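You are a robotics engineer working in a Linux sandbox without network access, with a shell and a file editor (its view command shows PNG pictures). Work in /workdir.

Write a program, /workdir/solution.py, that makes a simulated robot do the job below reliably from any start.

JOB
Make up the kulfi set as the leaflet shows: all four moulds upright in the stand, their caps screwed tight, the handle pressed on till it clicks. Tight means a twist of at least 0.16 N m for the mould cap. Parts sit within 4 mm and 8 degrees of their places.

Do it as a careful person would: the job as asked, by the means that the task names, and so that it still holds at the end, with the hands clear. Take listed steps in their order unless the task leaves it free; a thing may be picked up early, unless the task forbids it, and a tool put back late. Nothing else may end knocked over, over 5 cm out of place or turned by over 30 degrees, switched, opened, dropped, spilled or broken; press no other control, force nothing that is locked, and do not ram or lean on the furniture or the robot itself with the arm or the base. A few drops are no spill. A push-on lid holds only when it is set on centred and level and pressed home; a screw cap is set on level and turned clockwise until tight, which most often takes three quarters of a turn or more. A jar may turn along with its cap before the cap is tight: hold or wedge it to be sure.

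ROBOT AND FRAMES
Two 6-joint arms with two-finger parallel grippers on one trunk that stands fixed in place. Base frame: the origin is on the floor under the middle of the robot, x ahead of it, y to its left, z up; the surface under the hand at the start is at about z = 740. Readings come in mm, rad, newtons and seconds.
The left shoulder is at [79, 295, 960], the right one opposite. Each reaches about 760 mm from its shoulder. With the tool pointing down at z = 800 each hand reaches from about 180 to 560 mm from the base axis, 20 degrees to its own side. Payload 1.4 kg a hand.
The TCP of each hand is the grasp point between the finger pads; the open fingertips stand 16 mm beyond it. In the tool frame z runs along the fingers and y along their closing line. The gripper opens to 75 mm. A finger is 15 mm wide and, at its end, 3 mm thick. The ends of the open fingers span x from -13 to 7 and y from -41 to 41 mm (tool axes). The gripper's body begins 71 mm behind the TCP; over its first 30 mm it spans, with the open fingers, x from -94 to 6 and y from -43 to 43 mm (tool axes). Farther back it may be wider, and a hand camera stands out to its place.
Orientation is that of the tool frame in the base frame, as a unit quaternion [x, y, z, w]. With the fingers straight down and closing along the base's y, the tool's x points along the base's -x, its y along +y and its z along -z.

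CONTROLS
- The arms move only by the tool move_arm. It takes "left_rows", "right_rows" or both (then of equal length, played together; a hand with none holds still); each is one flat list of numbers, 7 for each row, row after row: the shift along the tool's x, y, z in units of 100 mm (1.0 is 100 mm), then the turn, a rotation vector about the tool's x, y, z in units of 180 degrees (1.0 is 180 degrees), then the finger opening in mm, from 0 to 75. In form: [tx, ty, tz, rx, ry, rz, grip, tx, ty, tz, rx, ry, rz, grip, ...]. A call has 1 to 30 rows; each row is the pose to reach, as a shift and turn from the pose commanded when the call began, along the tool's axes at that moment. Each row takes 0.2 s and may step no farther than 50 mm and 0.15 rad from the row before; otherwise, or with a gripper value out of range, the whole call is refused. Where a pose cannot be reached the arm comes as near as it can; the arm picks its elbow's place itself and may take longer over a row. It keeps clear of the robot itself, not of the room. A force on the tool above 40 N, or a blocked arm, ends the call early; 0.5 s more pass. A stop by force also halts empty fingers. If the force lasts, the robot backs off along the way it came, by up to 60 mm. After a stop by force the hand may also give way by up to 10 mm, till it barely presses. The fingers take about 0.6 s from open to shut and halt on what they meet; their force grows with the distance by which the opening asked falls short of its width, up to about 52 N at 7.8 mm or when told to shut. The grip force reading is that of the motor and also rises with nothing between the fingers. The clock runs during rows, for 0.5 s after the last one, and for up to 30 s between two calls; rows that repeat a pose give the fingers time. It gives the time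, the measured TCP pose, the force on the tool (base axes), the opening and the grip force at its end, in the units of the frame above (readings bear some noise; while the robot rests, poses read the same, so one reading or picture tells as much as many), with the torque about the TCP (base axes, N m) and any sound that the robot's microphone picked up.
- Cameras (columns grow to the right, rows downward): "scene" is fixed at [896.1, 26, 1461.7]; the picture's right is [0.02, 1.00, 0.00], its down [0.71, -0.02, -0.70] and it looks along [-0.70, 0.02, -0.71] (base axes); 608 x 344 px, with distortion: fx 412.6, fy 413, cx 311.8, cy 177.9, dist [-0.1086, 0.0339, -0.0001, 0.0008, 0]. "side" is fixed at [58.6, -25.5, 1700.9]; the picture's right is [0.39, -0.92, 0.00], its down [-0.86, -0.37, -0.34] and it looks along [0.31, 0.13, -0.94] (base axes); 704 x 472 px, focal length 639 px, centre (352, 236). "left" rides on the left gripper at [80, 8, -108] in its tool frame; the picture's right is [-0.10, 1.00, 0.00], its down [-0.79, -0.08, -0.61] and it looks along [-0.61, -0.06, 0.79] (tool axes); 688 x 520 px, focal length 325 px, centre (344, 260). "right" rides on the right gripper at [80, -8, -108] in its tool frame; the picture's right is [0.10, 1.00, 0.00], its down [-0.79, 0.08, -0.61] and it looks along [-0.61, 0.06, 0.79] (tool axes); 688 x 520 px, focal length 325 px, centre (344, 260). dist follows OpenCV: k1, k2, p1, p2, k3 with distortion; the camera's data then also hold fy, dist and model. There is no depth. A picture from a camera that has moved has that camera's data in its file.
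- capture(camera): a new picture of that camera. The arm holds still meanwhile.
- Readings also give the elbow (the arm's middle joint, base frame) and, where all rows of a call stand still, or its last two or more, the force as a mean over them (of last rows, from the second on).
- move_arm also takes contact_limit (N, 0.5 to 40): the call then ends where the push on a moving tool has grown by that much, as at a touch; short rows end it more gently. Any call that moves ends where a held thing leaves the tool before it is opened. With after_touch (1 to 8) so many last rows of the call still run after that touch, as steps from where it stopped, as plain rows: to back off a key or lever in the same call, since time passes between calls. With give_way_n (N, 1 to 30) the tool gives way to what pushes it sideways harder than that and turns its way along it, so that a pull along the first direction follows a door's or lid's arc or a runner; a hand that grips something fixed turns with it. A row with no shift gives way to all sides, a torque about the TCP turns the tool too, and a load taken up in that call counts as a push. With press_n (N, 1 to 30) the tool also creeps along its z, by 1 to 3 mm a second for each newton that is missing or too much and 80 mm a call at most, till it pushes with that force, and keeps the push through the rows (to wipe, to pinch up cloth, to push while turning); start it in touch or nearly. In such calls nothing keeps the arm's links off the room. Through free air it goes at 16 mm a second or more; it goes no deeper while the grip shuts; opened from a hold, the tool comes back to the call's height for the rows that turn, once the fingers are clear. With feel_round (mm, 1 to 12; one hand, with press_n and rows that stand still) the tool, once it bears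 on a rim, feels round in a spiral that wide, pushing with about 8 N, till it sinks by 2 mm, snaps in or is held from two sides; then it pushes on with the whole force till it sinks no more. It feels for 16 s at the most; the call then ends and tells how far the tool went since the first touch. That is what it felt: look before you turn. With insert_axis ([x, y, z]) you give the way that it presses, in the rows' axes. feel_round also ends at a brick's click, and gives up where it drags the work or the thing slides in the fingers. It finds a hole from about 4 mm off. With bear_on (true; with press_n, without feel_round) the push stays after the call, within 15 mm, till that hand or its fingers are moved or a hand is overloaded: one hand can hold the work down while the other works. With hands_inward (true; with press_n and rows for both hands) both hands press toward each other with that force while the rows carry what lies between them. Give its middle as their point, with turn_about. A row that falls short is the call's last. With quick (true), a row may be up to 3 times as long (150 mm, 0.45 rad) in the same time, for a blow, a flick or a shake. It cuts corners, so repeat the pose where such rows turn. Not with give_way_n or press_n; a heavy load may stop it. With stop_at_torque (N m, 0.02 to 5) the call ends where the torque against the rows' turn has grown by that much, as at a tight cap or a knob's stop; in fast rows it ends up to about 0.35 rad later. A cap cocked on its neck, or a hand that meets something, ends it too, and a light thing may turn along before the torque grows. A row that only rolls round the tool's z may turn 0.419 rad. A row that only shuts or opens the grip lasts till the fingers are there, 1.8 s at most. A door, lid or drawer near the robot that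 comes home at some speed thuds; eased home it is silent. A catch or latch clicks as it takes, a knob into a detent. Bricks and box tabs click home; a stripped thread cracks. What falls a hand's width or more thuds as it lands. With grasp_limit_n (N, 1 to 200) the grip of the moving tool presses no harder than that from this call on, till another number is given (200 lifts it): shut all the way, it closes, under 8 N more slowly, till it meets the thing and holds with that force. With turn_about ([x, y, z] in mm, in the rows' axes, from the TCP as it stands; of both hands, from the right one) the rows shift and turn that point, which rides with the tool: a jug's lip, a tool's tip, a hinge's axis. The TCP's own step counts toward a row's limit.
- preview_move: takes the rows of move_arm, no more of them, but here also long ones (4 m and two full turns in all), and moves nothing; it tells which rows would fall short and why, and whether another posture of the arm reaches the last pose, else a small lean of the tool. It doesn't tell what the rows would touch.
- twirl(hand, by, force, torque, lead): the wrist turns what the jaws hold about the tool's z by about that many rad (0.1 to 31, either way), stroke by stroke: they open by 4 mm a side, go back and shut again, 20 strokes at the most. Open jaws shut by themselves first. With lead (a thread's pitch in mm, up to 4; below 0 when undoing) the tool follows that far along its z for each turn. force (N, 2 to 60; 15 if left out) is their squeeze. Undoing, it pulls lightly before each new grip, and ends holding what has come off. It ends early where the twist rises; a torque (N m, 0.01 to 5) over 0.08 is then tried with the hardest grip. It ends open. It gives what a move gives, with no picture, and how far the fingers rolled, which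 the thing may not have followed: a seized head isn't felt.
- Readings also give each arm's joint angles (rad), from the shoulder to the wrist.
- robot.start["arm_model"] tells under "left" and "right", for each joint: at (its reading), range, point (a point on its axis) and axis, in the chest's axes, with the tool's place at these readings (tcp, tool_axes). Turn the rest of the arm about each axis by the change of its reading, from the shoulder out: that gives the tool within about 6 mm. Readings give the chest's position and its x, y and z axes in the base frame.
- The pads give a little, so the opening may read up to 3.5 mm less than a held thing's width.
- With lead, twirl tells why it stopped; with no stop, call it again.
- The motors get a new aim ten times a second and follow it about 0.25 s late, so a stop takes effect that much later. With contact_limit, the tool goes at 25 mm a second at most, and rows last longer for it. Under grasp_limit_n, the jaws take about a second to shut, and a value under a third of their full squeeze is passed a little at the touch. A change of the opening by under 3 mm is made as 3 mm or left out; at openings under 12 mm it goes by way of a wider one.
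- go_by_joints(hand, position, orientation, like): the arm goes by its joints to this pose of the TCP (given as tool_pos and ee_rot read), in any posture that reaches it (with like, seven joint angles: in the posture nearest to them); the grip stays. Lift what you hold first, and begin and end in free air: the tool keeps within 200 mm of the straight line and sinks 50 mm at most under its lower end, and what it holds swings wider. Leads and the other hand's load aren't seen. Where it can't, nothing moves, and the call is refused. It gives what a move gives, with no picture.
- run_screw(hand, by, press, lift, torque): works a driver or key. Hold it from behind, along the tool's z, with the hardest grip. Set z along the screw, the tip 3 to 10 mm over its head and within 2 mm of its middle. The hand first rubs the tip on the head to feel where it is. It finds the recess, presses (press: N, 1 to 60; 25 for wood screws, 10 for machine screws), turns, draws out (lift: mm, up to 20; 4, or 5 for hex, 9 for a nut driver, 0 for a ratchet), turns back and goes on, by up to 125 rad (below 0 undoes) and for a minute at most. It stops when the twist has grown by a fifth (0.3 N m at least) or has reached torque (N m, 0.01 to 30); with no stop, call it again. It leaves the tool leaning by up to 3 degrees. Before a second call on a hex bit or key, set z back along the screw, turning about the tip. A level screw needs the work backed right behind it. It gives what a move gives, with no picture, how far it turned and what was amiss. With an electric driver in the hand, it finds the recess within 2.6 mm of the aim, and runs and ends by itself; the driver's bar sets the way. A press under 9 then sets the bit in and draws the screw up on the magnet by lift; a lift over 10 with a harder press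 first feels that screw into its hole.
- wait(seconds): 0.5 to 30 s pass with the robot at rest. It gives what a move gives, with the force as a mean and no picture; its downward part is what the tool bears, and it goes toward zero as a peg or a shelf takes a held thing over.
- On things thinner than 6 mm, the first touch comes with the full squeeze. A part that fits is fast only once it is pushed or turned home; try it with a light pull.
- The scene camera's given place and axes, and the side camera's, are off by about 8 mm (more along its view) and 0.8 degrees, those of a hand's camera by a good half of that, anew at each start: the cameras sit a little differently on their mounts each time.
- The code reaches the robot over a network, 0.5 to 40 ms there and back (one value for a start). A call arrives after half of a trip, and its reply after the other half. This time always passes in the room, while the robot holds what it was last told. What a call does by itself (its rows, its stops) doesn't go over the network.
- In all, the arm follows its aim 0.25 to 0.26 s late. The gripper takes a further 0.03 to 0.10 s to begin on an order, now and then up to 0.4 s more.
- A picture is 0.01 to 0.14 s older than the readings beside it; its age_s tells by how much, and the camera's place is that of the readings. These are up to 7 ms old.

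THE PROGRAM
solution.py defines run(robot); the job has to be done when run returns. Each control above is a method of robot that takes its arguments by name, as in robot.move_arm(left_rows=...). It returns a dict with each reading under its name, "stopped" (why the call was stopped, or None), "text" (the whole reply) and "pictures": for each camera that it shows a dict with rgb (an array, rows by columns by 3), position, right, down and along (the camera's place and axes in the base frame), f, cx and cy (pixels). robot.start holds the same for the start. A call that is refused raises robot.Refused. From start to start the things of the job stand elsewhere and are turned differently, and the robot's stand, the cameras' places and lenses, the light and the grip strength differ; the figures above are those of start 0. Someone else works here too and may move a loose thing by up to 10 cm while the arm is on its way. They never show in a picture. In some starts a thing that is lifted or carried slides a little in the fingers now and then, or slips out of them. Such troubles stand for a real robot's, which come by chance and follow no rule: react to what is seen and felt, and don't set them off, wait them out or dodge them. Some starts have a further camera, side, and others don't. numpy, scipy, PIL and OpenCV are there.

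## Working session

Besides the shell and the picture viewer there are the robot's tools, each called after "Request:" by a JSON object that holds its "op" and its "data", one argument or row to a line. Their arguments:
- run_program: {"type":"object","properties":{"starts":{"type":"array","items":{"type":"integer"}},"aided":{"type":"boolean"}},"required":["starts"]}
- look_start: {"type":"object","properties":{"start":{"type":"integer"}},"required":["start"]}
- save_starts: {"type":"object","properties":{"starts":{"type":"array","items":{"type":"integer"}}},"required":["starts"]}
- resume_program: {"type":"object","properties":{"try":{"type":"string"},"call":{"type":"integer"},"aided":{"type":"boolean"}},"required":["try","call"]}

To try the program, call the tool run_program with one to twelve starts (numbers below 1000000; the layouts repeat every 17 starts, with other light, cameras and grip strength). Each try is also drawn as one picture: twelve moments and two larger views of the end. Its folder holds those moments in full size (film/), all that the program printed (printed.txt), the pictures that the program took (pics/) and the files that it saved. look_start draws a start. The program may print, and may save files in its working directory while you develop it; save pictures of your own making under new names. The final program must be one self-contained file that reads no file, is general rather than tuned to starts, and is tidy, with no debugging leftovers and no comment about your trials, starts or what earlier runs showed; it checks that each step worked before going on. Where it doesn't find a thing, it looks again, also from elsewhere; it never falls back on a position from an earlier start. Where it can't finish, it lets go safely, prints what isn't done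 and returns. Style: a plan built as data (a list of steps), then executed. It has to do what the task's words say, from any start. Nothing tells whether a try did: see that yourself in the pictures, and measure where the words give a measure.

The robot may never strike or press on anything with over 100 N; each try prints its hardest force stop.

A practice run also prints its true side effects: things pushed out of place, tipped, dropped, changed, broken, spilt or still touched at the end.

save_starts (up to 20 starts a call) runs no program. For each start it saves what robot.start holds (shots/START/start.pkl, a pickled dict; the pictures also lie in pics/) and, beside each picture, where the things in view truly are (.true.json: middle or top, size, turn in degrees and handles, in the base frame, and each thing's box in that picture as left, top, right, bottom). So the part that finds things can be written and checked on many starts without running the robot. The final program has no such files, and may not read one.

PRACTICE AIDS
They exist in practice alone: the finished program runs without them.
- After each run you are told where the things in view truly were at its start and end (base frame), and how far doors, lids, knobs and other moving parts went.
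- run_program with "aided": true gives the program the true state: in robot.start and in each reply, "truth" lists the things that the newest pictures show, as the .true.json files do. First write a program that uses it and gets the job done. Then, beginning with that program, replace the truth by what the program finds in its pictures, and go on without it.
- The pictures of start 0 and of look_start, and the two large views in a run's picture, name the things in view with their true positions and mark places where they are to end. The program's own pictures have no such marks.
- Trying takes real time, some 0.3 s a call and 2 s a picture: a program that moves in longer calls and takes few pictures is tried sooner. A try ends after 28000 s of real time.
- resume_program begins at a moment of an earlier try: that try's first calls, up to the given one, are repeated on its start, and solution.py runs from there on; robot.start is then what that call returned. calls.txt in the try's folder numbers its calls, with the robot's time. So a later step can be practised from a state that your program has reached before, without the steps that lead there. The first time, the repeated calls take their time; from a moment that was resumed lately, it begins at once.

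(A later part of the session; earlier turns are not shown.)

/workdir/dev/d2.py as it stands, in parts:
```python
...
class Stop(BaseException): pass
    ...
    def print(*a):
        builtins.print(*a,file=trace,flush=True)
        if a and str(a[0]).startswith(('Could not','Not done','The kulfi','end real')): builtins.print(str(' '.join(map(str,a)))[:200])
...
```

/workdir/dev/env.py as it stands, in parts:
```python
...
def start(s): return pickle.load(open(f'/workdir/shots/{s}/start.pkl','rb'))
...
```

```bash
cd /workdir && cat src/20_shapes.py src/30_vision.py
```

```text
# ---------------------------------------------------------------- shapes

NOTHING, GREEN, ORANGE, RED, GREY, MIRROR, DARK = range(7)
BLOCK_EDGES = [(i + a, (i + b) % 4 + c) for i in range(4) for a, b, c in ((0, 1, 0), (4, 1, 4), (0, 0, 4))]


def box(low, high, turn=0.0):
    quad = [(low[0], low[1]), (high[0], low[1]), (high[0], high[1]), (low[0], high[1])]
    return np.array([(x, y, z) for z in (low[2], high[2]) for x, y in quad], float) @ rz(turn).T


def corner_gap(beyond):
    """Distance to a body from how far points lie beyond its sides in each direction."""
    return norm(np.maximum(beyond, 0), axis=1) + np.minimum(beyond.max(1), 0)


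class Shape:
    """A body of one colour: profiles (r, z) turned about upright axes, and convex blocks.

    solids are the simpler profiles that the hands keep clear of.
    """

    def __init__(self, name, colour, lathes=(), blocks=(), solids=()):
        self.name, self.colour = name, colour
        self.solids = [(np.array(at), *np.array(profile, float).T) for at, profile in solids]
        self.cones = np.array([(*at, *a, *b) for at, profile in lathes
                               for a, b in zip(profile, profile[1:])], float).reshape(-1, 6)
        self.planes = [ConvexHull(block).equations for block in blocks]
        points, steps, flanks = [], [], []
        for at, profile in lathes:
            for r, z in sorted(set(profile)):
                if r > 0:
                    a = np.linspace(0, 2 * np.pi, int(np.clip(r * 2.2, 16, 110)), endpoint=False)
                    points.append(np.c_[np.cos(a), np.sin(a), 0 * a] * r + (*at, z))
                    steps.append(np.c_[-np.sin(a), np.cos(a), 0 * a] * 2 * np.pi * r / len(a))
        for block in blocks:
            for i, j in BLOCK_EDGES:
                edge = block[j] - block[i]
                n = int(np.clip(norm(edge) / 2.5, 2, 70))
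                points.append(block[i] + (np.arange(n)[:, None] + 0.5) / n * edge)
                steps.append(np.tile(edge / n, (n, 1)))
        for x, y, r0, z0, r1, z1 in self.cones:
            n = int(abs(z1 - z0) / 2.5)
            flanks += [(x, y, r0 + s * (r1 - r0), z0 + s * (z1 - z0), (r1 - r0) / (z1 - z0), abs(z1 - z0) / n, side)
                       for s in (np.arange(n) + 0.5) / max(n, 1) for side in (1, -1)]
        self.points, self.steps = np.vstack(points), np.vstack(steps)
        self.flanks = np.array(flanks).reshape(-1, 7)
        low, high = self.points.min(0), self.points.max(0)
        self.centre, self.radius = (low + high) / 2, norm(high - low) / 2 + 1

    def outline(self, eye):
        """Points on all edges and on the flanks as seen from eye, each with a step along its line."""
        x, y, r, z, slope, dz, side = self.flanks.T
        ex, ey = eye[0] - x, eye[1] - y
        graze = np.clip((r + slope * (eye[2] - z)) / (np.hypot(ex, ey) + 1e-9), -1, 1)
        a = np.arctan2(ey, ex) + side * np.arccos(graze)
        c, s = np.cos(a), np.sin(a)
        return (np.vstack([self.points, np.c_[x + r * c, y + r * s, z]]),
                np.vstack([self.steps, np.c_[slope * c * dz, slope * s * dz, dz]]))

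    def depth(self, eye, rays):
        """How far each ray from eye goes before it meets the body."""
        result = np.full(len(rays), np.inf)
        to_centre = self.centre - eye
        near = np.flatnonzero(to_centre @ to_centre - (rays @ to_centre) ** 2 < self.radius**2)
        d, best = rays[near], result[near]
        with np.errstate(all="ignore"):
            if len(self.cones):
                x, y, r0, z0, r1, z1 = self.cones.T
                height = np.where(abs(z1 - z0) < 0.02, 0.02, z1 - z0)
                slope = (r1 - r0) / height
                ex, ey, er = eye[0] - x, eye[1] - y, r0 + slope * (eye[2] - z0)
                dx, dy, dz = d[:, :1], d[:, 1:2], d[:, 2:]
                a, b = dx * dx + dy * dy - (slope * dz) ** 2, ex * dx + ey * dy - er * slope * dz
                root = np.sqrt(b * b - a * (ex * ex + ey * ey - er * er))
                for t in ((-b - root) / a, (-b + root) / a):
                    s = (eye[2] + t * dz - z0) / height
                    best = np.minimum(best, np.where((s >= 0) & (s <= 1) & (t > 0), t, np.inf).min(1))
            for planes in self.planes:
                rate = d @ planes[:, :3].T
                t = -(planes[:, :3] @ eye + planes[:, 3]) / rate
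                enter, leave = np.where(rate < 0, t, -np.inf).max(1), np.where(rate > 0, t, np.inf).min(1)
                best = np.minimum(best, np.where((enter < leave) & (enter > 0), enter, np.inf))
        result[near] = best
        return result

    def gap(self, points):
        """How far each point is from the body."""
        gaps = []
        for at, r, z in self.solids:
            out = np.hypot(*(points[:, :2] - at).T) - np.interp(points[:, 2], z, r)
            gaps.append(corner_gap(np.c_[out, np.maximum(z[0] - points[:, 2], points[:, 2] - z[-1])]))
        return np.min(gaps, 0)


TABLE_Z, BOARD_Z = 740.0, 752.0
BOARD_HALF = np.array([150.0, 320.0])
MIDDLE = (0, 0)
RING_TURNS = np.array([45, 135, 225, 315]) * DEG
RINGS = [(54 * np.cos(a), 54 * np.sin(a)) for a in RING_TURNS]
STAND_RADIUS, CUP_FLOOR, RING_TOP, PEG_TOP = 80.2, 3.0, 43.6, 54.0
MOULD_LENGTH, CAP_HEIGHT, HANDLE_LENGTH = 96.5, 16.0, 97.4
MOULD_PROFILE = [(0, 0), (10.8, 0), (20.6, 80.7), (20.6, 84.5), (19.6, 85), (19.6, MOULD_LENGTH), (0, MOULD_LENGTH)]
CAP_PROFILE = [(0, 0.5), (24.1, 0.5), (24.1, 15.1), (23.6, 15.6), (0, 15.6)]
HANDLE_PROFILE = [(0, 0), (9, 0), (9, 12.6), (6.2, 19.5), (6.2, 71.9), (13.2, 78.4), (13.2, 92),
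                  (9.4, HANDLE_LENGTH), (0, HANDLE_LENGTH)]

TABLE = Shape("table", GREY, blocks=[box((150, -900, TABLE_Z - 5), (900, 900, TABLE_Z))])
# The robot's own fixed parts as boxes: the bar under the arms, the two shoulders, the post.
TRUNK = np.array([[(-80, -433.3, 793.5), (162, 433.3, 857)], [(0, 240, 857), (120, 360, 1020)],
                  [(0, -360, 857), (120, -240, 1020)], [(-60, -40, 857), (20, 40, 1700)]], float)
BAR = Shape("bar", DARK, blocks=[box(*TRUNK[0])])
BOARD = Shape("kit board", GREEN, blocks=[box((-147.8, -317.8, -1), (147.8, 317.8, -0.5))])
STAND = Shape(
    "stand", ORANGE,
    [(MIDDLE, [(STAND_RADIUS, 1.8), (STAND_RADIUS, 2.8), (0, 2.8)]),
     (MIDDLE, [(9.3, 2.8), (9.3, RING_TOP), (4, RING_TOP), (4, PEG_TOP), (0, PEG_TOP)])]
    + [(at, [(16.25, 39), (21.8, 39), (21.8, RING_TOP), (16.25, RING_TOP), (16.25, 39)]) for at in RINGS],
    [block for a in RING_TURNS
     for block in (box((5, -2.7, 39), (33, 2.7, RING_TOP), a), box((72.1, -3.8, 2.8), (75, 3.8, 39), a))],
    [(MIDDLE, [(STAND_RADIUS, 0), (STAND_RADIUS, 3)]), (MIDDLE, [(30, 0), (30, RING_TOP)]),
     (MIDDLE, [(4, 0), (4, PEG_TOP)])] + [(at, [(22, 0), (22, RING_TOP)]) for at in RINGS])
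MOULD = Shape("mould", MIRROR, [(MIDDLE, MOULD_PROFILE)],
              solids=[(MIDDLE, [(10.8, 0), (20.6, 80.7), (20.6, MOULD_LENGTH)])])
CAP = Shape("cap", RED, [(MIDDLE, CAP_PROFILE)], solids=[(MIDDLE, [(24.3, 0), (24.3, CAP_HEIGHT)])])
HANDLE = Shape("handle", ORANGE, [(MIDDLE, HANDLE_PROFILE)],
               solids=[(MIDDLE, [(9, 0), (9, 13), (6.5, 22), (6.5, 64), (13.2, 77), (13.2, HANDLE_LENGTH)])])

# How a loose part lies on a level surface: the angle of its axis from upright, the height of its middle.
RESTING = {STAND: (0.0, STAND.centre[2]), CAP: (0.0, CAP.centre[2]),
           MOULD: (83 * DEG, 16.3), HANDLE: (87.3 * DEG, 11.5)}

# The board has four cradles of low chocks for the moulds, and a stud.
CRADLES = [(x, y) for x in (-66.5, 68.5) for y in (190, 265)]
CHOCKS = np.array([(x + dx, y + side * dy, 3.5) for x, y in CRADLES for dx, dy in ((-30, 15), (20, 20.5))
                   for side in (1, -1)] + [(-84, -193, 5)])

# A finger's cross-sections along the tool: z, back edge x, inner face y, outer face y.
FINGER_FRONT = 4.9
FINGER_SECTIONS = np.array([(14, -7.5, -0.3, 2.2), (-12.5, -31.3, 0.7, 7.05),
                            (-46, -66.5, 4.5, 21.2), (-62, -90, 4.5, 26)])


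def finger(side, first, last):
    quads = [[(FINGER_FRONT, side * inner, z), (FINGER_FRONT, side * outer, z),
              (back, side * outer, z), (back, side * inner, z)] for z, back, inner, outer in FINGER_SECTIONS]
    return Shape("finger", DARK, blocks=[np.array(quads[i] + quads[i + 1]) for i in range(first, last)])


FINGERS = {side: (finger(side, 0, 2), finger(side, 2, 3)) for side in (1, -1)}
GRIPPER_BODY = Shape("gripper", DARK, blocks=[box((-92, -70, -130), (6, 70, -56))])


def gripper_parts(tool, opening, weight=0):
    parts = [(GRIPPER_BODY, tool, 0)]
    for side, (tip, root) in FINGERS.items():
        at = tool @ shift(0, side * opening / 2, 0)
        parts += [(tip, at, weight), (root, at, 0)]
    return parts


@functools.lru_cache(None)
def hand_balls(side, opening):
    """Balls (x, y, z, radius; tool frame) that cover the fingers, the gripper and its camera."""
    balls = []
    for z in (15, 9, 2, -6, -15, -25, -35, -46, -55, -63):
        back, *faces = (np.interp(-z, -FINGER_SECTIONS[:, 0], column) for column in FINGER_SECTIONS.T[1:])
        balls += [(x, way * (opening / 2 + y), z, 0) for way in (1, -1) for y in faces
                  for x in np.linspace(FINGER_FRONT + 1, back - 1, 3 + int(-back / 15))]
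    balls += [(x, y, -83, 14) for x in np.linspace(-82, -6, 5) for y in np.linspace(-36, 36, 5)]
    balls += [(-43.6, 0, z, 38) for z in (-115, -145)]
    balls += [(x, side * 8, -108, 9) for x in (10, 25, 40, 55)] + [(84, side * 8, -113, 20)]
    return np.array(balls, float)
# ---------------------------------------------------------------- pictures

# The room over the table in cells: MAP is one layer of them, LAYERS are the layers' heights.
CELL = 5.0
MAP = np.dstack(np.meshgrid(np.arange(110, 760, CELL), np.arange(-640, 720, CELL), 0, indexing="ij"))
LAYERS = np.arange(TABLE_Z, TABLE_Z + 150, CELL)


class Picture:
    """One picture, free of distortion and colour cast, with a map for each colour of the kit."""

    def __init__(self, data, on_hand):
        self.focal = np.array([data["f"], data.get("fy", data["f"])])
        self.middle = np.array([data["cx"], data["cy"]]) - 0.5
        self.rgb = np.ascontiguousarray(data["rgb"])
        if data.get("dist") is not None:
            K = np.vstack([np.c_[np.diag(self.focal), self.middle], UP])
            self.rgb = cv2.undistort(self.rgb, K, np.array(data["dist"], float))
        axes = Rotation.from_matrix(np.c_[data["right"], data["down"], data["along"]]).as_matrix()
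        self.camera = pose(axes, data["position"])
        self.own_parts = []
        image = cv2.GaussianBlur(self.rgb.astype(np.float32) / 255, (0, 0), 0.7)
        self.size = np.array(image.shape[1::-1])
        if on_hand:
            cast = np.median(image[450:505, 260:430].reshape(-1, 3), 0)
        else:
            top = image.max(2)
            cast = image[(top - image.min(2) < 0.3 * top) & (top > 0.12) & (top < 0.9)].mean(0)
        image *= cast.mean() / cast
        self.tones = np.sqrt(image)
        hue, sat, val = cv2.split(cv2.cvtColor(cv2.GaussianBlur(image, (0, 0), 0.6), cv2.COLOR_RGB2HSV))
        hue = np.where(hue > 270, hue - 360, hue)
        green = ramp(hue, 75, 100) * ramp(hue, 195, 175) * ramp(sat, 0.08, 0.17) * ramp(val, 0.6, 0.45)
        orange = ramp(hue, 10, 17) * ramp(hue, 55, 45) * ramp(sat, 0.38, 0.56) * ramp(val, 0.08, 0.15)
        red = ramp(hue, 17, 10) * ramp(hue, -35, -22) * ramp(sat, 0.25, 0.4) * ramp(val, 0.06, 0.12)
        plain = np.clip(1 - green - orange - red, 0, 1)
        grey, dark = plain * ramp(val, 0.1, 0.35), plain * ramp(val, 0.36, 0.26)
        self.colours = [m.astype(np.float32) for m in (0 * hue, green, orange, red, grey, grey, dark)]

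    def project(self, points):
        return points[..., :2] / np.maximum(points[..., 2:], 1.0) * self.focal + self.middle

    def inside(self, pixels, margin=3):
        return ((pixels > margin) & (pixels < self.size - 1 - margin)).all(-1)

    @staticmethod
    def read(image, pixels):
        pixels = pixels.astype(np.float32)
        return cv2.remap(image, pixels[..., 0], pixels[..., 1], cv2.INTER_LINEAR, borderMode=cv2.BORDER_REPLICATE)

    def cast(self, scene, pixels):
        """Depth, index and colour of what a scene (in the camera's frame) shows at these pixels."""
        rays = unit(np.c_[(pixels - self.middle) / self.focal, np.ones(len(pixels))])
        depths = np.array([shape.depth(inv(T)[:3, 3], rays @ T[:3, :3]) for shape, T, _ in scene]
                          + [np.full(len(rays), 1e4)])
        first = depths.argmin(0)
        return depths.min(0), first, np.array([shape.colour for shape, _, _ in scene] + [NOTHING])[first]

    def render(self, scene, cell):
        """The depths and the colours that a scene ought to show, in cells of so many pixels."""
        columns, rows = (np.arange(n // cell) * cell + (cell - 1) / 2 for n in self.size)
        pixels = np.dstack(np.meshgrid(columns, rows))
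        return [image.reshape(pixels.shape[:2]) for image in self.cast(scene, pixels.reshape(-1, 2))[::2]]

    def displacement(self, scene, colour, cell=4, reach=25):
        """By how many pixels what has this colour lies off the place where the scene puts it."""
        drawn = (self.render(scene, cell)[1] == colour).astype(np.float32)
        seen = cv2.resize(self.colours[colour], drawn.shape[::-1], interpolation=cv2.INTER_AREA)
        pattern = 1.5 * drawn - 0.5 * cv2.dilate(drawn, np.ones((7, 7), np.uint8))
        scores = cv2.matchTemplate(np.pad(seen, reach), pattern, cv2.TM_CCORR)
        return (np.array(cv2.minMaxLoc(scores)[3]) - reach) * cell

    def from_above(self, image, z):
        """An image of this picture's size, laid onto the map of the table at height z."""
        seen = apply(inv(self.camera), MAP + z * UP)
        pixels = self.project(seen)
        return self.read(image, pixels) * (self.inside(pixels) & (seen[..., 2] > 30))

    def votes(self, known, colour, points):
        """Whether a colour shows at each point of a grid, and whether the known bodies let the picture tell.

        What mirrors is told from the table by its shading.
        """
        image = self.colours[colour]
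        if colour == MIRROR:
            slope = np.hypot(*np.gradient(cv2.GaussianBlur(self.tones.mean(2), (0, 0), 1.5)))
            image = np.maximum(image * ramp(cv2.GaussianBlur(slope, (0, 0), 2), 0.004, 0.008), self.colours[DARK])
        depth, drawn = self.render(in_view(self, known), 4)
        depth = cv2.erode(np.where(drawn == colour, 0, depth).astype(np.float32), np.ones((3, 3), np.uint8))
        seen = apply(inv(self.camera), points)
        pixels = self.project(seen)
        telling = self.inside(pixels) & (seen[..., 2] > 30) & (norm(seen, axis=2) < self.read(depth, (pixels - 1.5) / 4))
        return self.read(image, pixels) * telling, telling

    def edges(self, scene, index):
        """The edge points of one body of the scene that ought to show, with the colours beside them."""
        shape, T, _ = scene[index]
        points, steps = shape.outline(inv(T)[:3, 3])
        seen = apply(T, points)
        pixels = self.project(seen)
        steps = self.project(apply(T, points + steps)) - pixels
        length = norm(steps, axis=1)
        keep = np.flatnonzero((seen[:, 2] > 15) & self.inside(pixels) & (length > 0.3))
        normals, far = unit(np.c_[-steps[keep, 1], steps[keep, 0]]), norm(seen[keep], axis=1)
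        (da, ia, ca), (db, ib, cb) = (self.cast(scene, pixels[keep] + s * normals) for s in (-0.4, 0.4))
        shows = ((np.where(da < db, ia, ib) == index) & (abs(np.minimum(da, db) - far) < 7)
                 & (np.maximum(da, db) > far - 1.5) & ((ca != cb) | (abs(da - db) > 8)))
        keep = keep[shows]
        return dict(points=points[keep], pixels=pixels[keep], normals=normals[shows], before=ca[shows],
                    after=cb[shows], share=np.minimum(length[keep] / 4, 1))

    def match(self, edges, span):
        """For each edge point: the offset along its normal of the best real edge, and how sure it is."""
        offsets = np.arange(-span - 3, span + 4.0)
        rows = np.arange(len(edges["pixels"]))
        at = edges["pixels"][:, None] + edges["normals"][:, None] * offsets[:, None]
        tones = self.read(self.tones, at)
        slope = norm(tones[:, 3:-1] - tones[:, 1:-3], axis=2)
        colours = np.array([self.read(m, at) for m in self.colours])
        behind, ahead = (colours[..., :-6] + colours[..., 1:-5]) / 2, (colours[..., 6:] + colours[..., 5:-1]) / 2
        a, b = edges["before"], edges["after"]
        change = (behind - ahead)[a, rows] + (ahead - behind)[b, rows]
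        fits = np.where((a == b)[:, None], 0.5 * (behind * ahead)[a, rows], change / ((a > 0) * 1.0 + (b > 0))[:, None])
        any_colour = 0.35 * ((a == MIRROR) | (b == MIRROR))[:, None]
        fits = any_colour + (1 - any_colour) * np.clip(fits, 0, 1)
        low, mid, high = slope[:, :-2], slope[:, 1:-1], slope[:, 2:]
        score = (mid >= low) * (mid > high) * fits * mid / (mid + 0.04)
        best = (score * np.exp(-0.7 * (offsets[3:-3] / span) ** 2)).argmax(1)
        low, mid, high, score = (m[rows, best] for m in (low, mid, high, score))
        fine = np.clip((low - high) / np.minimum(2 * (low - 2 * mid + high), -1e-6), -0.5, 0.5)
        return offsets[3:-3][best] + fine, np.where(score > 0.12, score, 0)


class Fit:
    """Fits parameters x so that the bodies' edges lie on the edges in the pictures.

    layout(x) gives for each picture a list of (shape, pose in the camera's frame, weight); bodies of
    weight 0 only hide others. x is drawn toward 0 with the given spread. found is the number of
    outline points that were met, share their part of those that ought to show.
    """

    def __init__(self, pictures, layout, spread, spans, start=None):
        spread = np.asarray(spread, float)
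        self.x = np.zeros(len(spread)) if start is None else np.array(start, float)
        self.covariance, self.found, self.share = np.diag(spread**2), 0.0, 0.0
        for span in spans:
            self.lines = []
            for view, (picture, scene) in enumerate(zip(pictures, layout(self.x))):
                for index, (_, _, weight) in enumerate(scene):
                    edges = picture.edges(scene, index) if weight else None
                    if edges and len(edges["share"]):
                        offset, score = picture.match(edges, span)
                        self.lines.append(dict(edges, view=view, index=index, score=score * weight,
                                               aim=(edges["pixels"] * edges["normals"]).sum(1) + offset))
            if not self.lines:
                return
            misses = lambda x: self.misses(pictures, layout(x))
            weights, miss = self.joined("score") * self.joined("share"), misses(self.x)
            J = np.array([(misses(self.x + d) - miss) * 1e3 for d in np.diag(spread * 1e-3)]).T
            step = np.zeros(len(spread))
            for scale in np.geomspace(max(span * 0.6, 1), max(span * 0.15, 0.7), 6):
                w = weights / (1 + ((miss + J @ step) / scale) ** 2) ** 2 / (2 * scale) ** 2
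                H = J.T @ (J * w[:, None]) + np.eye(len(spread))
                step = -np.linalg.solve(H, J.T @ (w * miss) + self.x / spread)
            self.x = self.x + step * spread
        self.covariance = np.linalg.inv(H) * np.outer(spread, spread)
        self.met = (abs(misses(self.x)) < 2) & (weights > 0)
        outline = self.joined("share") * (self.joined("before") != self.joined("after"))
        self.found = outline[self.met].sum()
        self.share = self.found / max(outline.sum(), 1)

    def joined(self, key):
        return np.concatenate([line[key] for line in self.lines])

    def misses(self, pictures, scenes):
        pixels = np.vstack([pictures[line["view"]].project(apply(scenes[line["view"]][line["index"]][1], line["points"]))
                            for line in self.lines])
        return (pixels * self.joined("normals")).sum(1) - self.joined("aim")


def in_view(picture, bodies, camera=None):
    """Bodies given in the base frame, as a scene for this picture, with the hand that took it."""
    to_camera = inv(picture.camera if camera is None else camera)
    return [(shape, to_camera @ T, weight) for shape, T, weight in bodies] + picture.own_parts


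def fit_body(pictures, shape, T, spread, backdrop, spans=(16, 8, 4, 3)):
    """Fits one body near pose T. The bodies of the backdrop may hide it or lie behind it."""
    fixed = [in_view(picture, backdrop) for picture in pictures]
    to_cameras = [inv(picture.camera) for picture in pictures]

    def layout(x):
        moved = nudge(T, x, shape.centre)
        return [[(shape, to_camera @ moved, 1)] + rest for to_camera, rest in zip(to_cameras, fixed)]

    fit = Fit(pictures, layout, spread, spans)
    fit.pose = nudge(T, fit.x, shape.centre)
    return fit


def presence(pictures, shape, T, backdrop):
    """How surely a body shows at pose T, from 0 to 1: by its colour or, if it mirrors, by a dark mouth in a bright rim."""
    if shape.colour == MIRROR:
        circles = np.array([[rz(a) @ (r, 0, MOULD_LENGTH) for a in np.arange(0, 360, 12) * DEG] for r in (11, *range(15, 25))])
        inner = circles[0]
    else:
        inner = shape.points * (0.6, 0.6, 1)
        inner[:, 2] = np.clip(inner[:, 2], 3, inner[:, 2].max() - 3)
    votes = []
    for picture in pictures:
        scene = in_view(picture, [(shape, T, 0)] + backdrop)
        seen = apply(scene[0][1], inner)
        pixels = picture.project(seen)
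        telling = picture.inside(pixels) & (seen[:, 2] > 15) & (picture.cast(scene, pixels)[1] == 0)
        if shape.colour == MIRROR:
            tones = picture.read(picture.tones, picture.project(apply(scene[0][1], circles)))
            vote = ramp(tones[1:].min(2).max(0) - tones[0].max(1), 0.04, 0.16)
        else:
            vote = picture.read(picture.colours[shape.colour], pixels[None])[0]
            telling &= picture.cast(scene[1:], pixels)[2] != shape.colour
        votes += list(vote[telling])
    return np.mean(votes) if len(votes) > 10 else 0.0


def attitudes(shape):
    """Rotations that spread a body's axis over all directions, each with whether it rests that way on a level surface."""
    resting = RESTING[shape][0]
    for tilt in np.arange(resting % 0.36, np.pi / 2 if shape is CAP else np.pi, 0.36):
        for turn in np.linspace(0, 2 * np.pi, 1 + int(shape.radius / 2.5 * np.sin(tilt)), endpoint=False):
            yield rz(turn) @ ry(tilt), min(abs(tilt - resting), tilt) < 0.01


def search(evidence, floor, shape):
    """The likeliest poses of a body in layers of evidence over a floor, the best first.

    A pose scores by the evidence within the body, less that beside it, and a little for being at rest.
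    Of an upright mould only the mouth shows, as its flanks mirror the floor.
    """
    cells = np.argwhere(evidence > 0.5)
    cells = cells[::1 + len(cells) // 30000]
    places = MAP[cells[:, 0], cells[:, 1]] + np.outer(LAYERS[cells[:, 2]], UP)
    probes = shape.centre + np.random.default_rng(0).uniform(-1, 1, (20000, 3)) * (shape.radius + 15)
    gaps = shape.gap(probes)
    padded = np.pad(evidence, 28)
    strides = np.array(padded.strides) // padded.itemsize
    mean = lambda points: padded.ravel()[np.add.outer((cells + 28) @ strides, (points / CELL).round().astype(int) @ strides)].mean(1)
    tried, scores = [], []
    for R, rests in attitudes(shape):
        shows = probes[:, 2] > (MOULD_LENGTH - 12 if shape is MOULD and R[2, 2] > 0.8 else -np.inf)
        inner, outer = probes[shows & (gaps < -1.5)][:60], probes[shows & (gaps > 7) & (gaps < 13)][:40]
        T = pose(R, -R @ inner.mean(0))
        hover = places[:, 2] + apply(T, shape.points)[:, 2].min() - floor[cells[:, 0], cells[:, 1]]
        tried.append(T)
        scores.append(mean(apply(T, inner)) - 0.4 * mean(apply(T, outer))
                      + (0.1 + 0.1 * rests) * ramp(abs(hover), 14, 4) - ramp(hover, -12, -25))
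    scores = np.array(scores)
    best = scores.max(0)
    while best.max(initial=0) > 0.4:
        i = best.argmax()
        yield shift(places[i]) @ tried[scores[:, i].argmax()]
        best[norm(places - places[i], axis=1) < 30] = 0
```

```bash
cd /workdir && cat dev/ed.py dev/overv.py dev/off.py dev/dry.py dev/mkdev.sh dev/d2.py | head -400
```

```text
def sub(p,a,b):
    s=open(p).read(); assert s.count(a)==1,(p,a,s.count(a)); open(p,'w').write(s.replace(a,b))
def cut(p,a,b,new):
    s=open(p).read(); i=s.index(a); j=s.index(b,i) if b else len(s); open(p,'w').write(s[:i]+new+s[j:])
M,S,V,A,W,K,J,R=['/workdir/src/'+n+'.py' for n in '10_math 20_shapes 30_vision 40_arm 50_world 60_workplace 70_job 90_run'.split()]
D2='/workdir/dev/d2.py'
# overview() on all logged scene pictures
exec(open('/workdir/dev/off.py').read())
import glob,os
for d in sorted(sum((glob.glob('/workdir/runs/'+g) for g in sys.argv[1:]),[])):
    if not os.path.exists(d+'/log.pkl'): continue
    L=pickle.load(open(d+'/log.pkl','rb')); s=int(d.split('start')[1]); tr=truth(s%17); out=[]
    for n,k,r in [x for x in L if x[0]=='capture' and x[1]['camera']=='scene'][:2]:
        p=r['pictures']['scene']; p['rgb']=cv2.imdecode(p['rgb'],1)[...,::-1].copy()
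        class R: start=start(s%17); capture=staticmethod(lambda **k:r)
        try: b,st=Job(R).overview()
        except Failed as e: out.append(str(e)); continue
        out.append(f"board {b[:2,3]-named(tr,'kit board')[0]['centre'][:2]} {heading(b)/DEG:.1f} stand {st[:2,3]-named(tr,'kulfi stand')[0]['centre'][:2]} {heading(st)/DEG:.1f}")
    print(os.path.basename(d),' | '.join(out),flush=True)
# offline: job state from a run + pictures from its log.  J=Off(run,state_call); p=J.pic(call)
exec(open('/workdir/dev/replay.py').read()); exec(open('/workdir/dev/d2.py').read().split('_run=run')[0])
class Off:
    def __init__(s,run,n,base=0,k=None,state_run=None):
        s.L=load_log(f'/workdir/runs/{run}/log.pkl'); s.base=base
        class R: start=start(int(run.split('start')[1].split('_')[0])%17); Refused=Exception
        s.R=R; s.job=Job(Tap(R)); load_state(s.job,open(f'/workdir/runs/{state_run or run}/state_{n}.pkl','rb').read()); s.world=s.job.world
    def goto(s,call):
        for name,k,r in s.L[:call-s.base]:
            if name=='move_arm':
                s.job.arms[0].reply.update(r)
    def pic(s,call):
        s.goto(call); name,k,r=s.L[call-1-s.base]; assert name=='capture',name
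        arm=[a for a in s.job.arms if a.name==k['camera']][0]; s.R.capture=staticmethod(lambda **k: r); s.arm=arm; s.truth=r.get('truth'); return arm.look()
    def calls(s,a=0,b=None):
        for i,(name,k,r) in list(enumerate(s.L,1+s.base))[a and a-1-s.base:b and b-s.base]:
            if name!='move_arm': print(i,name,k.get('camera')); continue
            h='left' if 'left_rows' in k else 'right'; print(i,h,len(k[h+'_rows'])//7,'t',r['t'],r[h+'_tool_pos'],'F',r[h+'_ft_force'],'M',r[h+'_wrist_torque'],'g',r[h+'_grip_width'],*[l for l in extra(r) if 'stops so far' not in l])
# offline planning from the state after the first survey of logged runs.  dry.py RUN...
exec(open('/workdir/dev/off.py').read())
import re
class Dry(Job):
    def take(s,part,plan):
        h=plan(); assert h; print(' '+part.shape.name[0],h.arm.name[0]+str(round(angle(-h.pick[:3,2],part.pose[:3,2])/DEG)),'%.1f'%h.cost,end='')
        if part in s.world.loose: s.world.loose.remove(part)
        s.part=part; return h.arm
    def lift(s,a): pass
    def put_down(s,arm,spots): spot=spots[0]; s.world.loose.append(Part(s.part.shape,spot)); print(' ->',end='')
def dry(run,mod=None):
    d='/workdir/runs/'+run; t=open(d+('/trace.txt' if os.path.exists(d+'/trace.txt') else '/printed.txt')).read(); a=re.findall(r'^#(\d+) == ',t,re.M)[2]; k=int(run.split('start')[1])%17
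    class R: start=start(k); Refused=Exception
    j=Dry(Tap(R)); load_state(j,open(f'{d}/state_{a}.pkl','rb').read()); w=j.world; t=time.time()
    w.mishaps=[]
    if mod: mod(j)
    print(k,end=':')
    try:
        if misplacement(j.arms,w.stand.pose)>=1:
            pl=w.work_places(j.arms)[0]; way=w.in_the_way(pl)
            for p in way: print('' if j.set_aside(p,shunned=pl) else ' NOT ASIDE',end='')
            hh=w.transfer(j.arms,w.stand,pl,GRIPS[STAND].carrying); print(' carry',hh and hh.arm.name[0],hh and '%.1f'%hh.cost,end=';'); w.move(w.stand,pl)
        for ring in sorted(range(4),key=lambda r:-norm(w.seat(MOULD,r)[:3,3]-arm_base(1))): j.fetch(MOULD,ring); w.fitted[MOULD,ring]=Part(MOULD,w.seat(MOULD,ring)); print(end=';')
        for ring in range(4): j.fetch(CAP,ring); w.fitted[CAP,ring]=Part(CAP,w.seat(CAP,ring)); print(end=';')
        for a in j.arms: a.grip=58
        for ring in range(4): st=j.screw_stance(ring); print(' s',st and '%s%d %.1f'%(st.holder.name[0],len(st.turns),st.cost),end=';')
        j.fetch(HANDLE,None); print(end=';')
    except Failed as e: print('  FAILED',e,[(p.shape.name,p.middle()) for p in w.loose],end='')
    print(' t',round(time.time()-t),flush=True)
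RUNS='038_start51 038_start52 038_start53 038_start54 038_start55 038_start56 035_start23 038_start41 038_start59 038_start43 038_start61 038_start62 037_start46 037_start47 035_start31 037_start49 037_start50'.split()
if __name__=='__main__':
    for k in sys.argv[1:]: dry(RUNS[int(k)] if k.isdigit() else k)
#!/bin/bash
# mkdev.sh [RUN CALL] -- "python settings"
cd /workdir; S=""
if [ -n "$2" ]; then S=$(python3 -c "import zlib,base64;print('BASE=$2; STATE=%r'%base64.b64encode(zlib.compress(open('runs/$1/state_$2.pkl','rb').read())))"); fi
printf '%s\n%s\n' "$S" "$3" > /tmp/settings.py
src/build.sh ../dev/d_common.py ../dev/d2.py $4 /tmp/settings.py
# ---- dev only: logging, state saving, resuming
import base64, io, zlib
SHAPES={s.name:s for s in (BOARD,STAND,MOULD,CAP,HANDLE)}
class Pk(pickle.Pickler):
    def persistent_id(s,o):
        if isinstance(o,Shape): return o.name
        if isinstance(o,Tap): return 'robot'
        if o is World or o is Part: return o.__name__
def dump_state(job):
    b=io.BytesIO(); arms=[{k:v for k,v in a.__dict__.items() if k not in('reply','sightings')} for a in job.arms]
    Pk(b).dump(({k:v for k,v in job.__dict__.items() if k not in ('arms','robot','troubles')},arms)); return b.getvalue()
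def load_state(job,data):
    class U(pickle.Unpickler):
        def persistent_load(s,i): return job.robot if i=='robot' else SHAPES.get(i) or globals()[i]
        def find_class(s,m,n): return globals()[n] if n in ('Part','World') else super().find_class(m,n)
    d,arms=U(io.BytesIO(data)).load(); job.__dict__.update(d)
    for a,x in zip(job.arms,arms): a.__dict__.update(x)
    if job.world:
        for p in [job.world.board]+job.world.parts(): p.pose=pose(Rotation.from_matrix(p.pose[:3,:3]).as_matrix(),p.pose[:3,3])
def save_log(robot):
    for n,k,r in robot.log:
        for p in r.get('pictures',{}).values():
            if p['rgb'].ndim==3: p['rgb']=cv2.imencode('.jpg',p['rgb'][...,::-1],[cv2.IMWRITE_JPEG_QUALITY,97,cv2.IMWRITE_JPEG_SAMPLING_FACTOR,cv2.IMWRITE_JPEG_SAMPLING_FACTOR_444])[1]
    pickle.dump(robot.log,open('log.pkl','wb'))
def load_log(path):
    L=pickle.load(open(path,'rb'))
    for n,k,r in L:
        for p in r.get('pictures',{}).values():
            if p['rgb'].ndim<3: p['rgb']=cv2.imdecode(p['rgb'],1)[...,::-1].copy()
    return L
QUICK=False
JOB=[]; STATE=None; BASE=0; UNTIL=None; STOP_ON_FAIL=False; VERBOSE=True
def wrap(cls,name,after):
    old=getattr(cls,name)
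    def f(s,*a,**k):
        r=old(s,*a,**k); after(s,r,*a,**k); return r
    setattr(cls,name,f)
def N(s): return '#%d'%(BASE+len(s.robot.log))
def instrument():
    wrap(Arm,'settle',lambda s,r,T,*a,**k: print('    ',N(s),'settle %.1f'%r,T[:3,3],'trim',s.trim*1e3) if VERBOSE or r>(a[0] if a else .7)*1.5 else None)
    wrap(Job,'shut',lambda s,r,arm,shape: print('    ',N(s),'shut',shape.name,arm.name,arm.opening(),arm.reading('grasp_force'),arm.tool()[:3,3],'z',arm.tool()[:3,2]*90) if s.other(arm).grip else None)
    def lk(s,r,arm):
        if arm.held and VERBOSE: print('    ',N(s),'held',versus(s.robot,arm.held.shape,arm.holding()),'in tool',apply(arm.held.pose,arm.held.shape.centre),np.degrees(arm.held.pose[:3,2]))
    wrap(Workplace,'look',lk)
    wrap(Workplace,'relocate',lambda s,r,p,part: print('    ',N(s),'seen',versus(s.robot,part.shape,part.pose)) if VERBOSE else None)
    wrap(Job,'sunk',lambda s,r,arm,ring,force: print('    ',N(s),'sunk %.1f'%r,force,'F',arm.reading('ft_force'),'tilt %.1f'%np.degrees(angle(arm.holding()[:3,2],UP))))
    wrap(Job,'stroke',lambda s,r,t,at,a,b,tw: print('    ',N(s),'tight',t.name,round((a-b)/DEG),'twists',' '.join('%.0f'%(100*v) for v in tw[7:]),t.reading('wrist_torque')[2],s.other(t).reading('wrist_torque')[2]) if r else None)
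    wrap(Job,'hook_on',lambda s,r,arm,T,out: print('    ',N(s),'hooked',arm.name,out*10,'skew %.1f'%(skew(s.world.stand.pose)/DEG),'raw sunk %.1f'%(s.world.seat(CAP,0,ENTRY)[2,3]-arm.holding()[2,3]-1)))
    wrap(Job,'screw_stance',lambda s,r,ring: print('    ',N(s),'stance',r and (r.holder.name,round(float(r.cost),2),len(r.turns),round(angle(-r.hold[:3,2],UP)/DEG),round(angle(-r.turning[:3,2],UP)/DEG)),'skew %.1f'%(skew(s.world.stand.pose)/DEG)))
    wrap(Workplace,'calibrate_arm',lambda s,r,arm: print('    ',N(s),'calibrated',arm.name,arm.error[:3],np.degrees(arm.error[3:12]),arm.error[12:15],np.degrees(arm.error[15:])))
    wrap(Arm,'settle',lambda s,r,*a,**k: open(f'state_{N(s)[1:]}.pkl','wb').write(dump_state(JOB[0])))
    def sv(s,r):
        print('    ',N(s),'fitted',[(k[0].name,k[1]) for k in s.world.fitted])
        for p in [s.world.stand]+s.world.loose: print('       ',versus(s.robot,p.shape,p.pose))
    wrap(Workplace,'survey',sv)
_presence=presence
def presence(*a):
    v=_presence(*a)
    if VERBOSE: print("       presence",a[1].name,v)
    return v
_run=run; _Job=Job
class Stop(BaseException): pass
def run(robot):
    global Job,PLAN
    global print
    import builtins; trace=open('trace.txt','w')
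    def print(*a):
        builtins.print(*a,file=trace,flush=True)
        if a and str(a[0]).startswith(('Could not','Not done','The kulfi','end real')): builtins.print(str(' '.join(map(str,a)))[:200])
    robot=Tap(robot); instrument(); job=_Job(robot); JOB.append(job)
    if QUICK:   # only one cap is screwed all the way
        full=int(abs(robot.start['left_tool_pos'][0])*10)%4; _t=_Job.tighten_cap; _s=_Job.stroke; cur=[0]
        def tighten_cap(s,ring): cur[0]=ring; return _t(s,ring)
        _Job.tighten_cap=tighten_cap; _Job.stroke=lambda s,*a: _s(s,*a) or cur[0]!=full
    if STATE: load_state(job,zlib.decompress(base64.b64decode(STATE)))
    def logged(step):
        def action(job,*a):
            n=BASE+len(robot.log); open(f'state_{n}.pkl','wb').write(dump_state(job))
            print(f'#{n} == {step.title}  (real {time.time()-robot.t0:.0f}, busy {robot.busy:.0f}, t {robot.log[-1][2].get("t") if robot.log else 0})')
            if UNTIL and step.title.startswith(UNTIL): raise Stop()
            try: return getattr(job,step.action.__name__)(*a)
            except Failed:
                print(N(job),'FAILED at',[f.name for f in traceback.extract_tb(__import__('sys').exc_info()[2])][1:])
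                if STOP_ON_FAIL: traceback.print_exc(limit=0); raise Stop()
                raise
        return step._replace(action=action)
    PLAN=[logged(s) for s in PLAN]; Job=lambda r: job
    try: _run(robot)
    except Stop: pass
    except Exception: traceback.print_exc()
    print('end real',round(time.time()-robot.t0),'calls',len(robot.log))
    save_log(robot)
```

```bash
cd /workdir && python3 - <<'E'
import glob,pickle,numpy as np
rows=[]
for f in sorted(glob.glob('shots/*/start.pkl')):
    s=pickle.load(open(f,'rb'))
    p=s['pictures']['scene']
    rows.append((f.split('/')[1],np.round(p['position']).astype(int).tolist(),np.round(p['along'],2).tolist(),round(p['f']),p['rgb'].shape[:2], np.round(s['pictures']['side']['position']).astype(int).tolist() if 'side' in s['pictures'] else None))
for r in sorted(rows,key=lambda r:r[1][0]): print(*r)
E
```

```text
1014 [-169, 524, 1804] [0.43, -0.47, -0.77] 434 (344, 608) [669, -107, 2065]
1008 [-97, 803, 2261] [0.31, -0.46, -0.83] 434 (344, 608) [408, -154, 1824]
4 [23, 644, 1893] [0.29, -0.49, -0.82] 434 (344, 608) [298, -280, 1764]
1015 [35, 449, 1636] [0.32, -0.43, -0.85] 332 (344, 608) [552, 22, 1796]
1034 [158, -555, 1613] [0.24, 0.49, -0.84] 304 (344, 608) [610, -64, 1770]
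1030 [159, 731, 1416] [0.14, -0.73, -0.67] 434 (344, 608) [105, 45, 1760]
1021 [292, 639, 1605] [0.17, -0.6, -0.78] 373 (344, 608) [743, 210, 2097]
1000 [302, -472, 1683] [0.13, 0.48, -0.87] 391 (344, 608) [162, 257, 1803]
9 [561, 581, 1567] [-0.27, -0.51, -0.82] 358 (344, 608) [-170, 1326, 1761]
1027 [633, 531, 1513] [-0.3, -0.6, -0.74] 361 (344, 608) [118, -569, 1512]
1020 [634, -561, 1344] [-0.34, 0.71, -0.61] 370 (344, 608) [20, -27, 1688]
2 [654, -562, 1470] [-0.32, 0.6, -0.74] 354 (344, 608) [96, 801, 1186]
1031 [660, 682, 1448] [-0.32, -0.71, -0.62] 434 (344, 608) [161, 37, 1828]
1011 [674, -227, 1600] [-0.41, 0.31, -0.86] 385 (344, 608) [144, 858, 1111]
1028 [687, -302, 1552] [-0.43, 0.39, -0.81] 377 (344, 608) [13, 57, 1699]
1017 [695, -546, 1561] [-0.32, 0.5, -0.81] 329 (344, 608) [208, 205, 1750]
10 [732, -463, 1380] [-0.55, 0.58, -0.6] 425 (344, 608) [-1, 716, 1380]
13 [754, 435, 1434] [-0.51, -0.48, -0.71] 384 (344, 608) [142, 180, 1708]
1022 [763, -259, 1607] [-0.46, 0.31, -0.83] 326 (344, 608) [123, 705, 1400]
1025 [766, -554, 1540] [-0.3, 0.58, -0.75] 358 (344, 608) [146, -42, 1821]
1023 [768, 582, 1458] [-0.46, -0.56, -0.69] 401 (344, 608) [192, 888, 1177]
7 [770, -425, 1552] [-0.45, 0.38, -0.81] 330 (344, 608) [86, -312, 2049]
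1035 [786, 417, 1514] [-0.51, -0.41, -0.76] 354 (344, 608) [-80, 1193, 1884]
1006 [787, -164, 1619] [-0.47, 0.24, -0.85] 370 (344, 608) [91, 705, 1475]
3 [787, -405, 1482] [-0.46, 0.49, -0.74] 350 (344, 608) [-50, 934, 1704]
15 [788, -384, 1512] [-0.49, 0.44, -0.75] 347 (344, 608) [81, 760, 1157]
1009 [791, -224, 1544] [-0.46, 0.37, -0.81] 342 (344, 608) [-89, -98, 2013]
1003 [794, -407, 1374] [-0.54, 0.56, -0.64] 378 (344, 608) [-131, 905, 1565]
1019 [794, -580, 1390] [-0.5, 0.55, -0.66] 363 (344, 608) [-322, 1185, 1787]
5 [806, 415, 1576] [-0.4, -0.38, -0.83] 371 (344, 608) [187, -290, 1776]
1013 [808, -28, 1551] [-0.62, 0.12, -0.77] 405 (344, 608) [147, 368, 1704]
16 [818, -250, 1577] [-0.55, 0.2, -0.81] 370 (344, 608) [36, 701, 1278]
6 [818, 273, 1572] [-0.51, -0.24, -0.83] 349 (344, 608) [201, -13, 1741]
14 [824, 553, 1344] [-0.48, -0.65, -0.6] 392 (344, 608) [6, 142, 2060]
1002 [829, -66, 1591] [-0.61, -0.03, -0.79] 402 (344, 608) [-306, 1215, 1752]
8 [833, 148, 1558] [-0.57, -0.11, -0.81] 406 (344, 608) [-54, 696, 1329]
1039 [836, -76, 1602] [-0.57, 0.1, -0.82] 425 (344, 608) [-287, 826, 2186]
1036 [842, -399, 1492] [-0.57, 0.37, -0.73] 335 (344, 608) [2, 1104, 1157]
1007 [848, -277, 1621] [-0.48, 0.31, -0.82] 366 (344, 608) [217, -438, 1621]
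1026 [870, 48, 1557] [-0.6, 0.06, -0.8] 400 (344, 608) [49, -60, 2063]
1012 [871, 475, 1457] [-0.54, -0.44, -0.72] 369 (344, 608) [122, -212, 1779]
1010 [875, 357, 1492] [-0.54, -0.43, -0.73] 403 (344, 608) [232, -253, 1727]
1018 [887, 359, 1467] [-0.61, -0.36, -0.71] 365 (344, 608) [87, 74, 1710]
1016 [892, 226, 1442] [-0.65, -0.27, -0.71] 404 (344, 608) [-37, 1058, 1186]
0 [896, 26, 1462] [-0.7, 0.02, -0.71] 413 (344, 608) [59, -26, 1701]
1001 [897, 163, 1632] [-0.55, -0.16, -0.82] 404 (344, 608) [8, 124, 1745]
1024 [907, -436, 1434] [-0.57, 0.48, -0.67] 383 (344, 608) [258, -111, 1765]
1033 [907, 169, 1450] [-0.68, -0.22, -0.7] 390 (344, 608) [-741, 1188, 2239]
1037 [910, -331, 1835] [-0.5, 0.33, -0.8] 434 (344, 608) [112, 1163, 1101]
1005 [922, 396, 1386] [-0.65, -0.43, -0.63] 434 (344, 608) [182, 740, 1364]
1029 [927, -275, 1581] [-0.56, 0.36, -0.75] 389 (344, 608) [71, 876, 1827]
11 [936, 321, 1331] [-0.67, -0.45, -0.59] 422 (344, 608) [212, -208, 1745]
1004 [945, 177, 1612] [-0.55, -0.14, -0.82] 383 (344, 608) [-235, 1725, 1970]
1038 [965, -228, 1593] [-0.58, 0.31, -0.75] 406 (344, 608) [29, -264, 2078]
1 [992, -210, 1449] [-0.66, 0.33, -0.67] 396 (344, 608) [-116, 1587, 2233]
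1032 [1002, -20, 1630] [-0.61, 0.01, -0.79] 434 (344, 608) [203, 16, 1841]
12 [1002, 517, 1371] [-0.68, -0.47, -0.56] 434 (344, 608) [74, -126, 2105]
```

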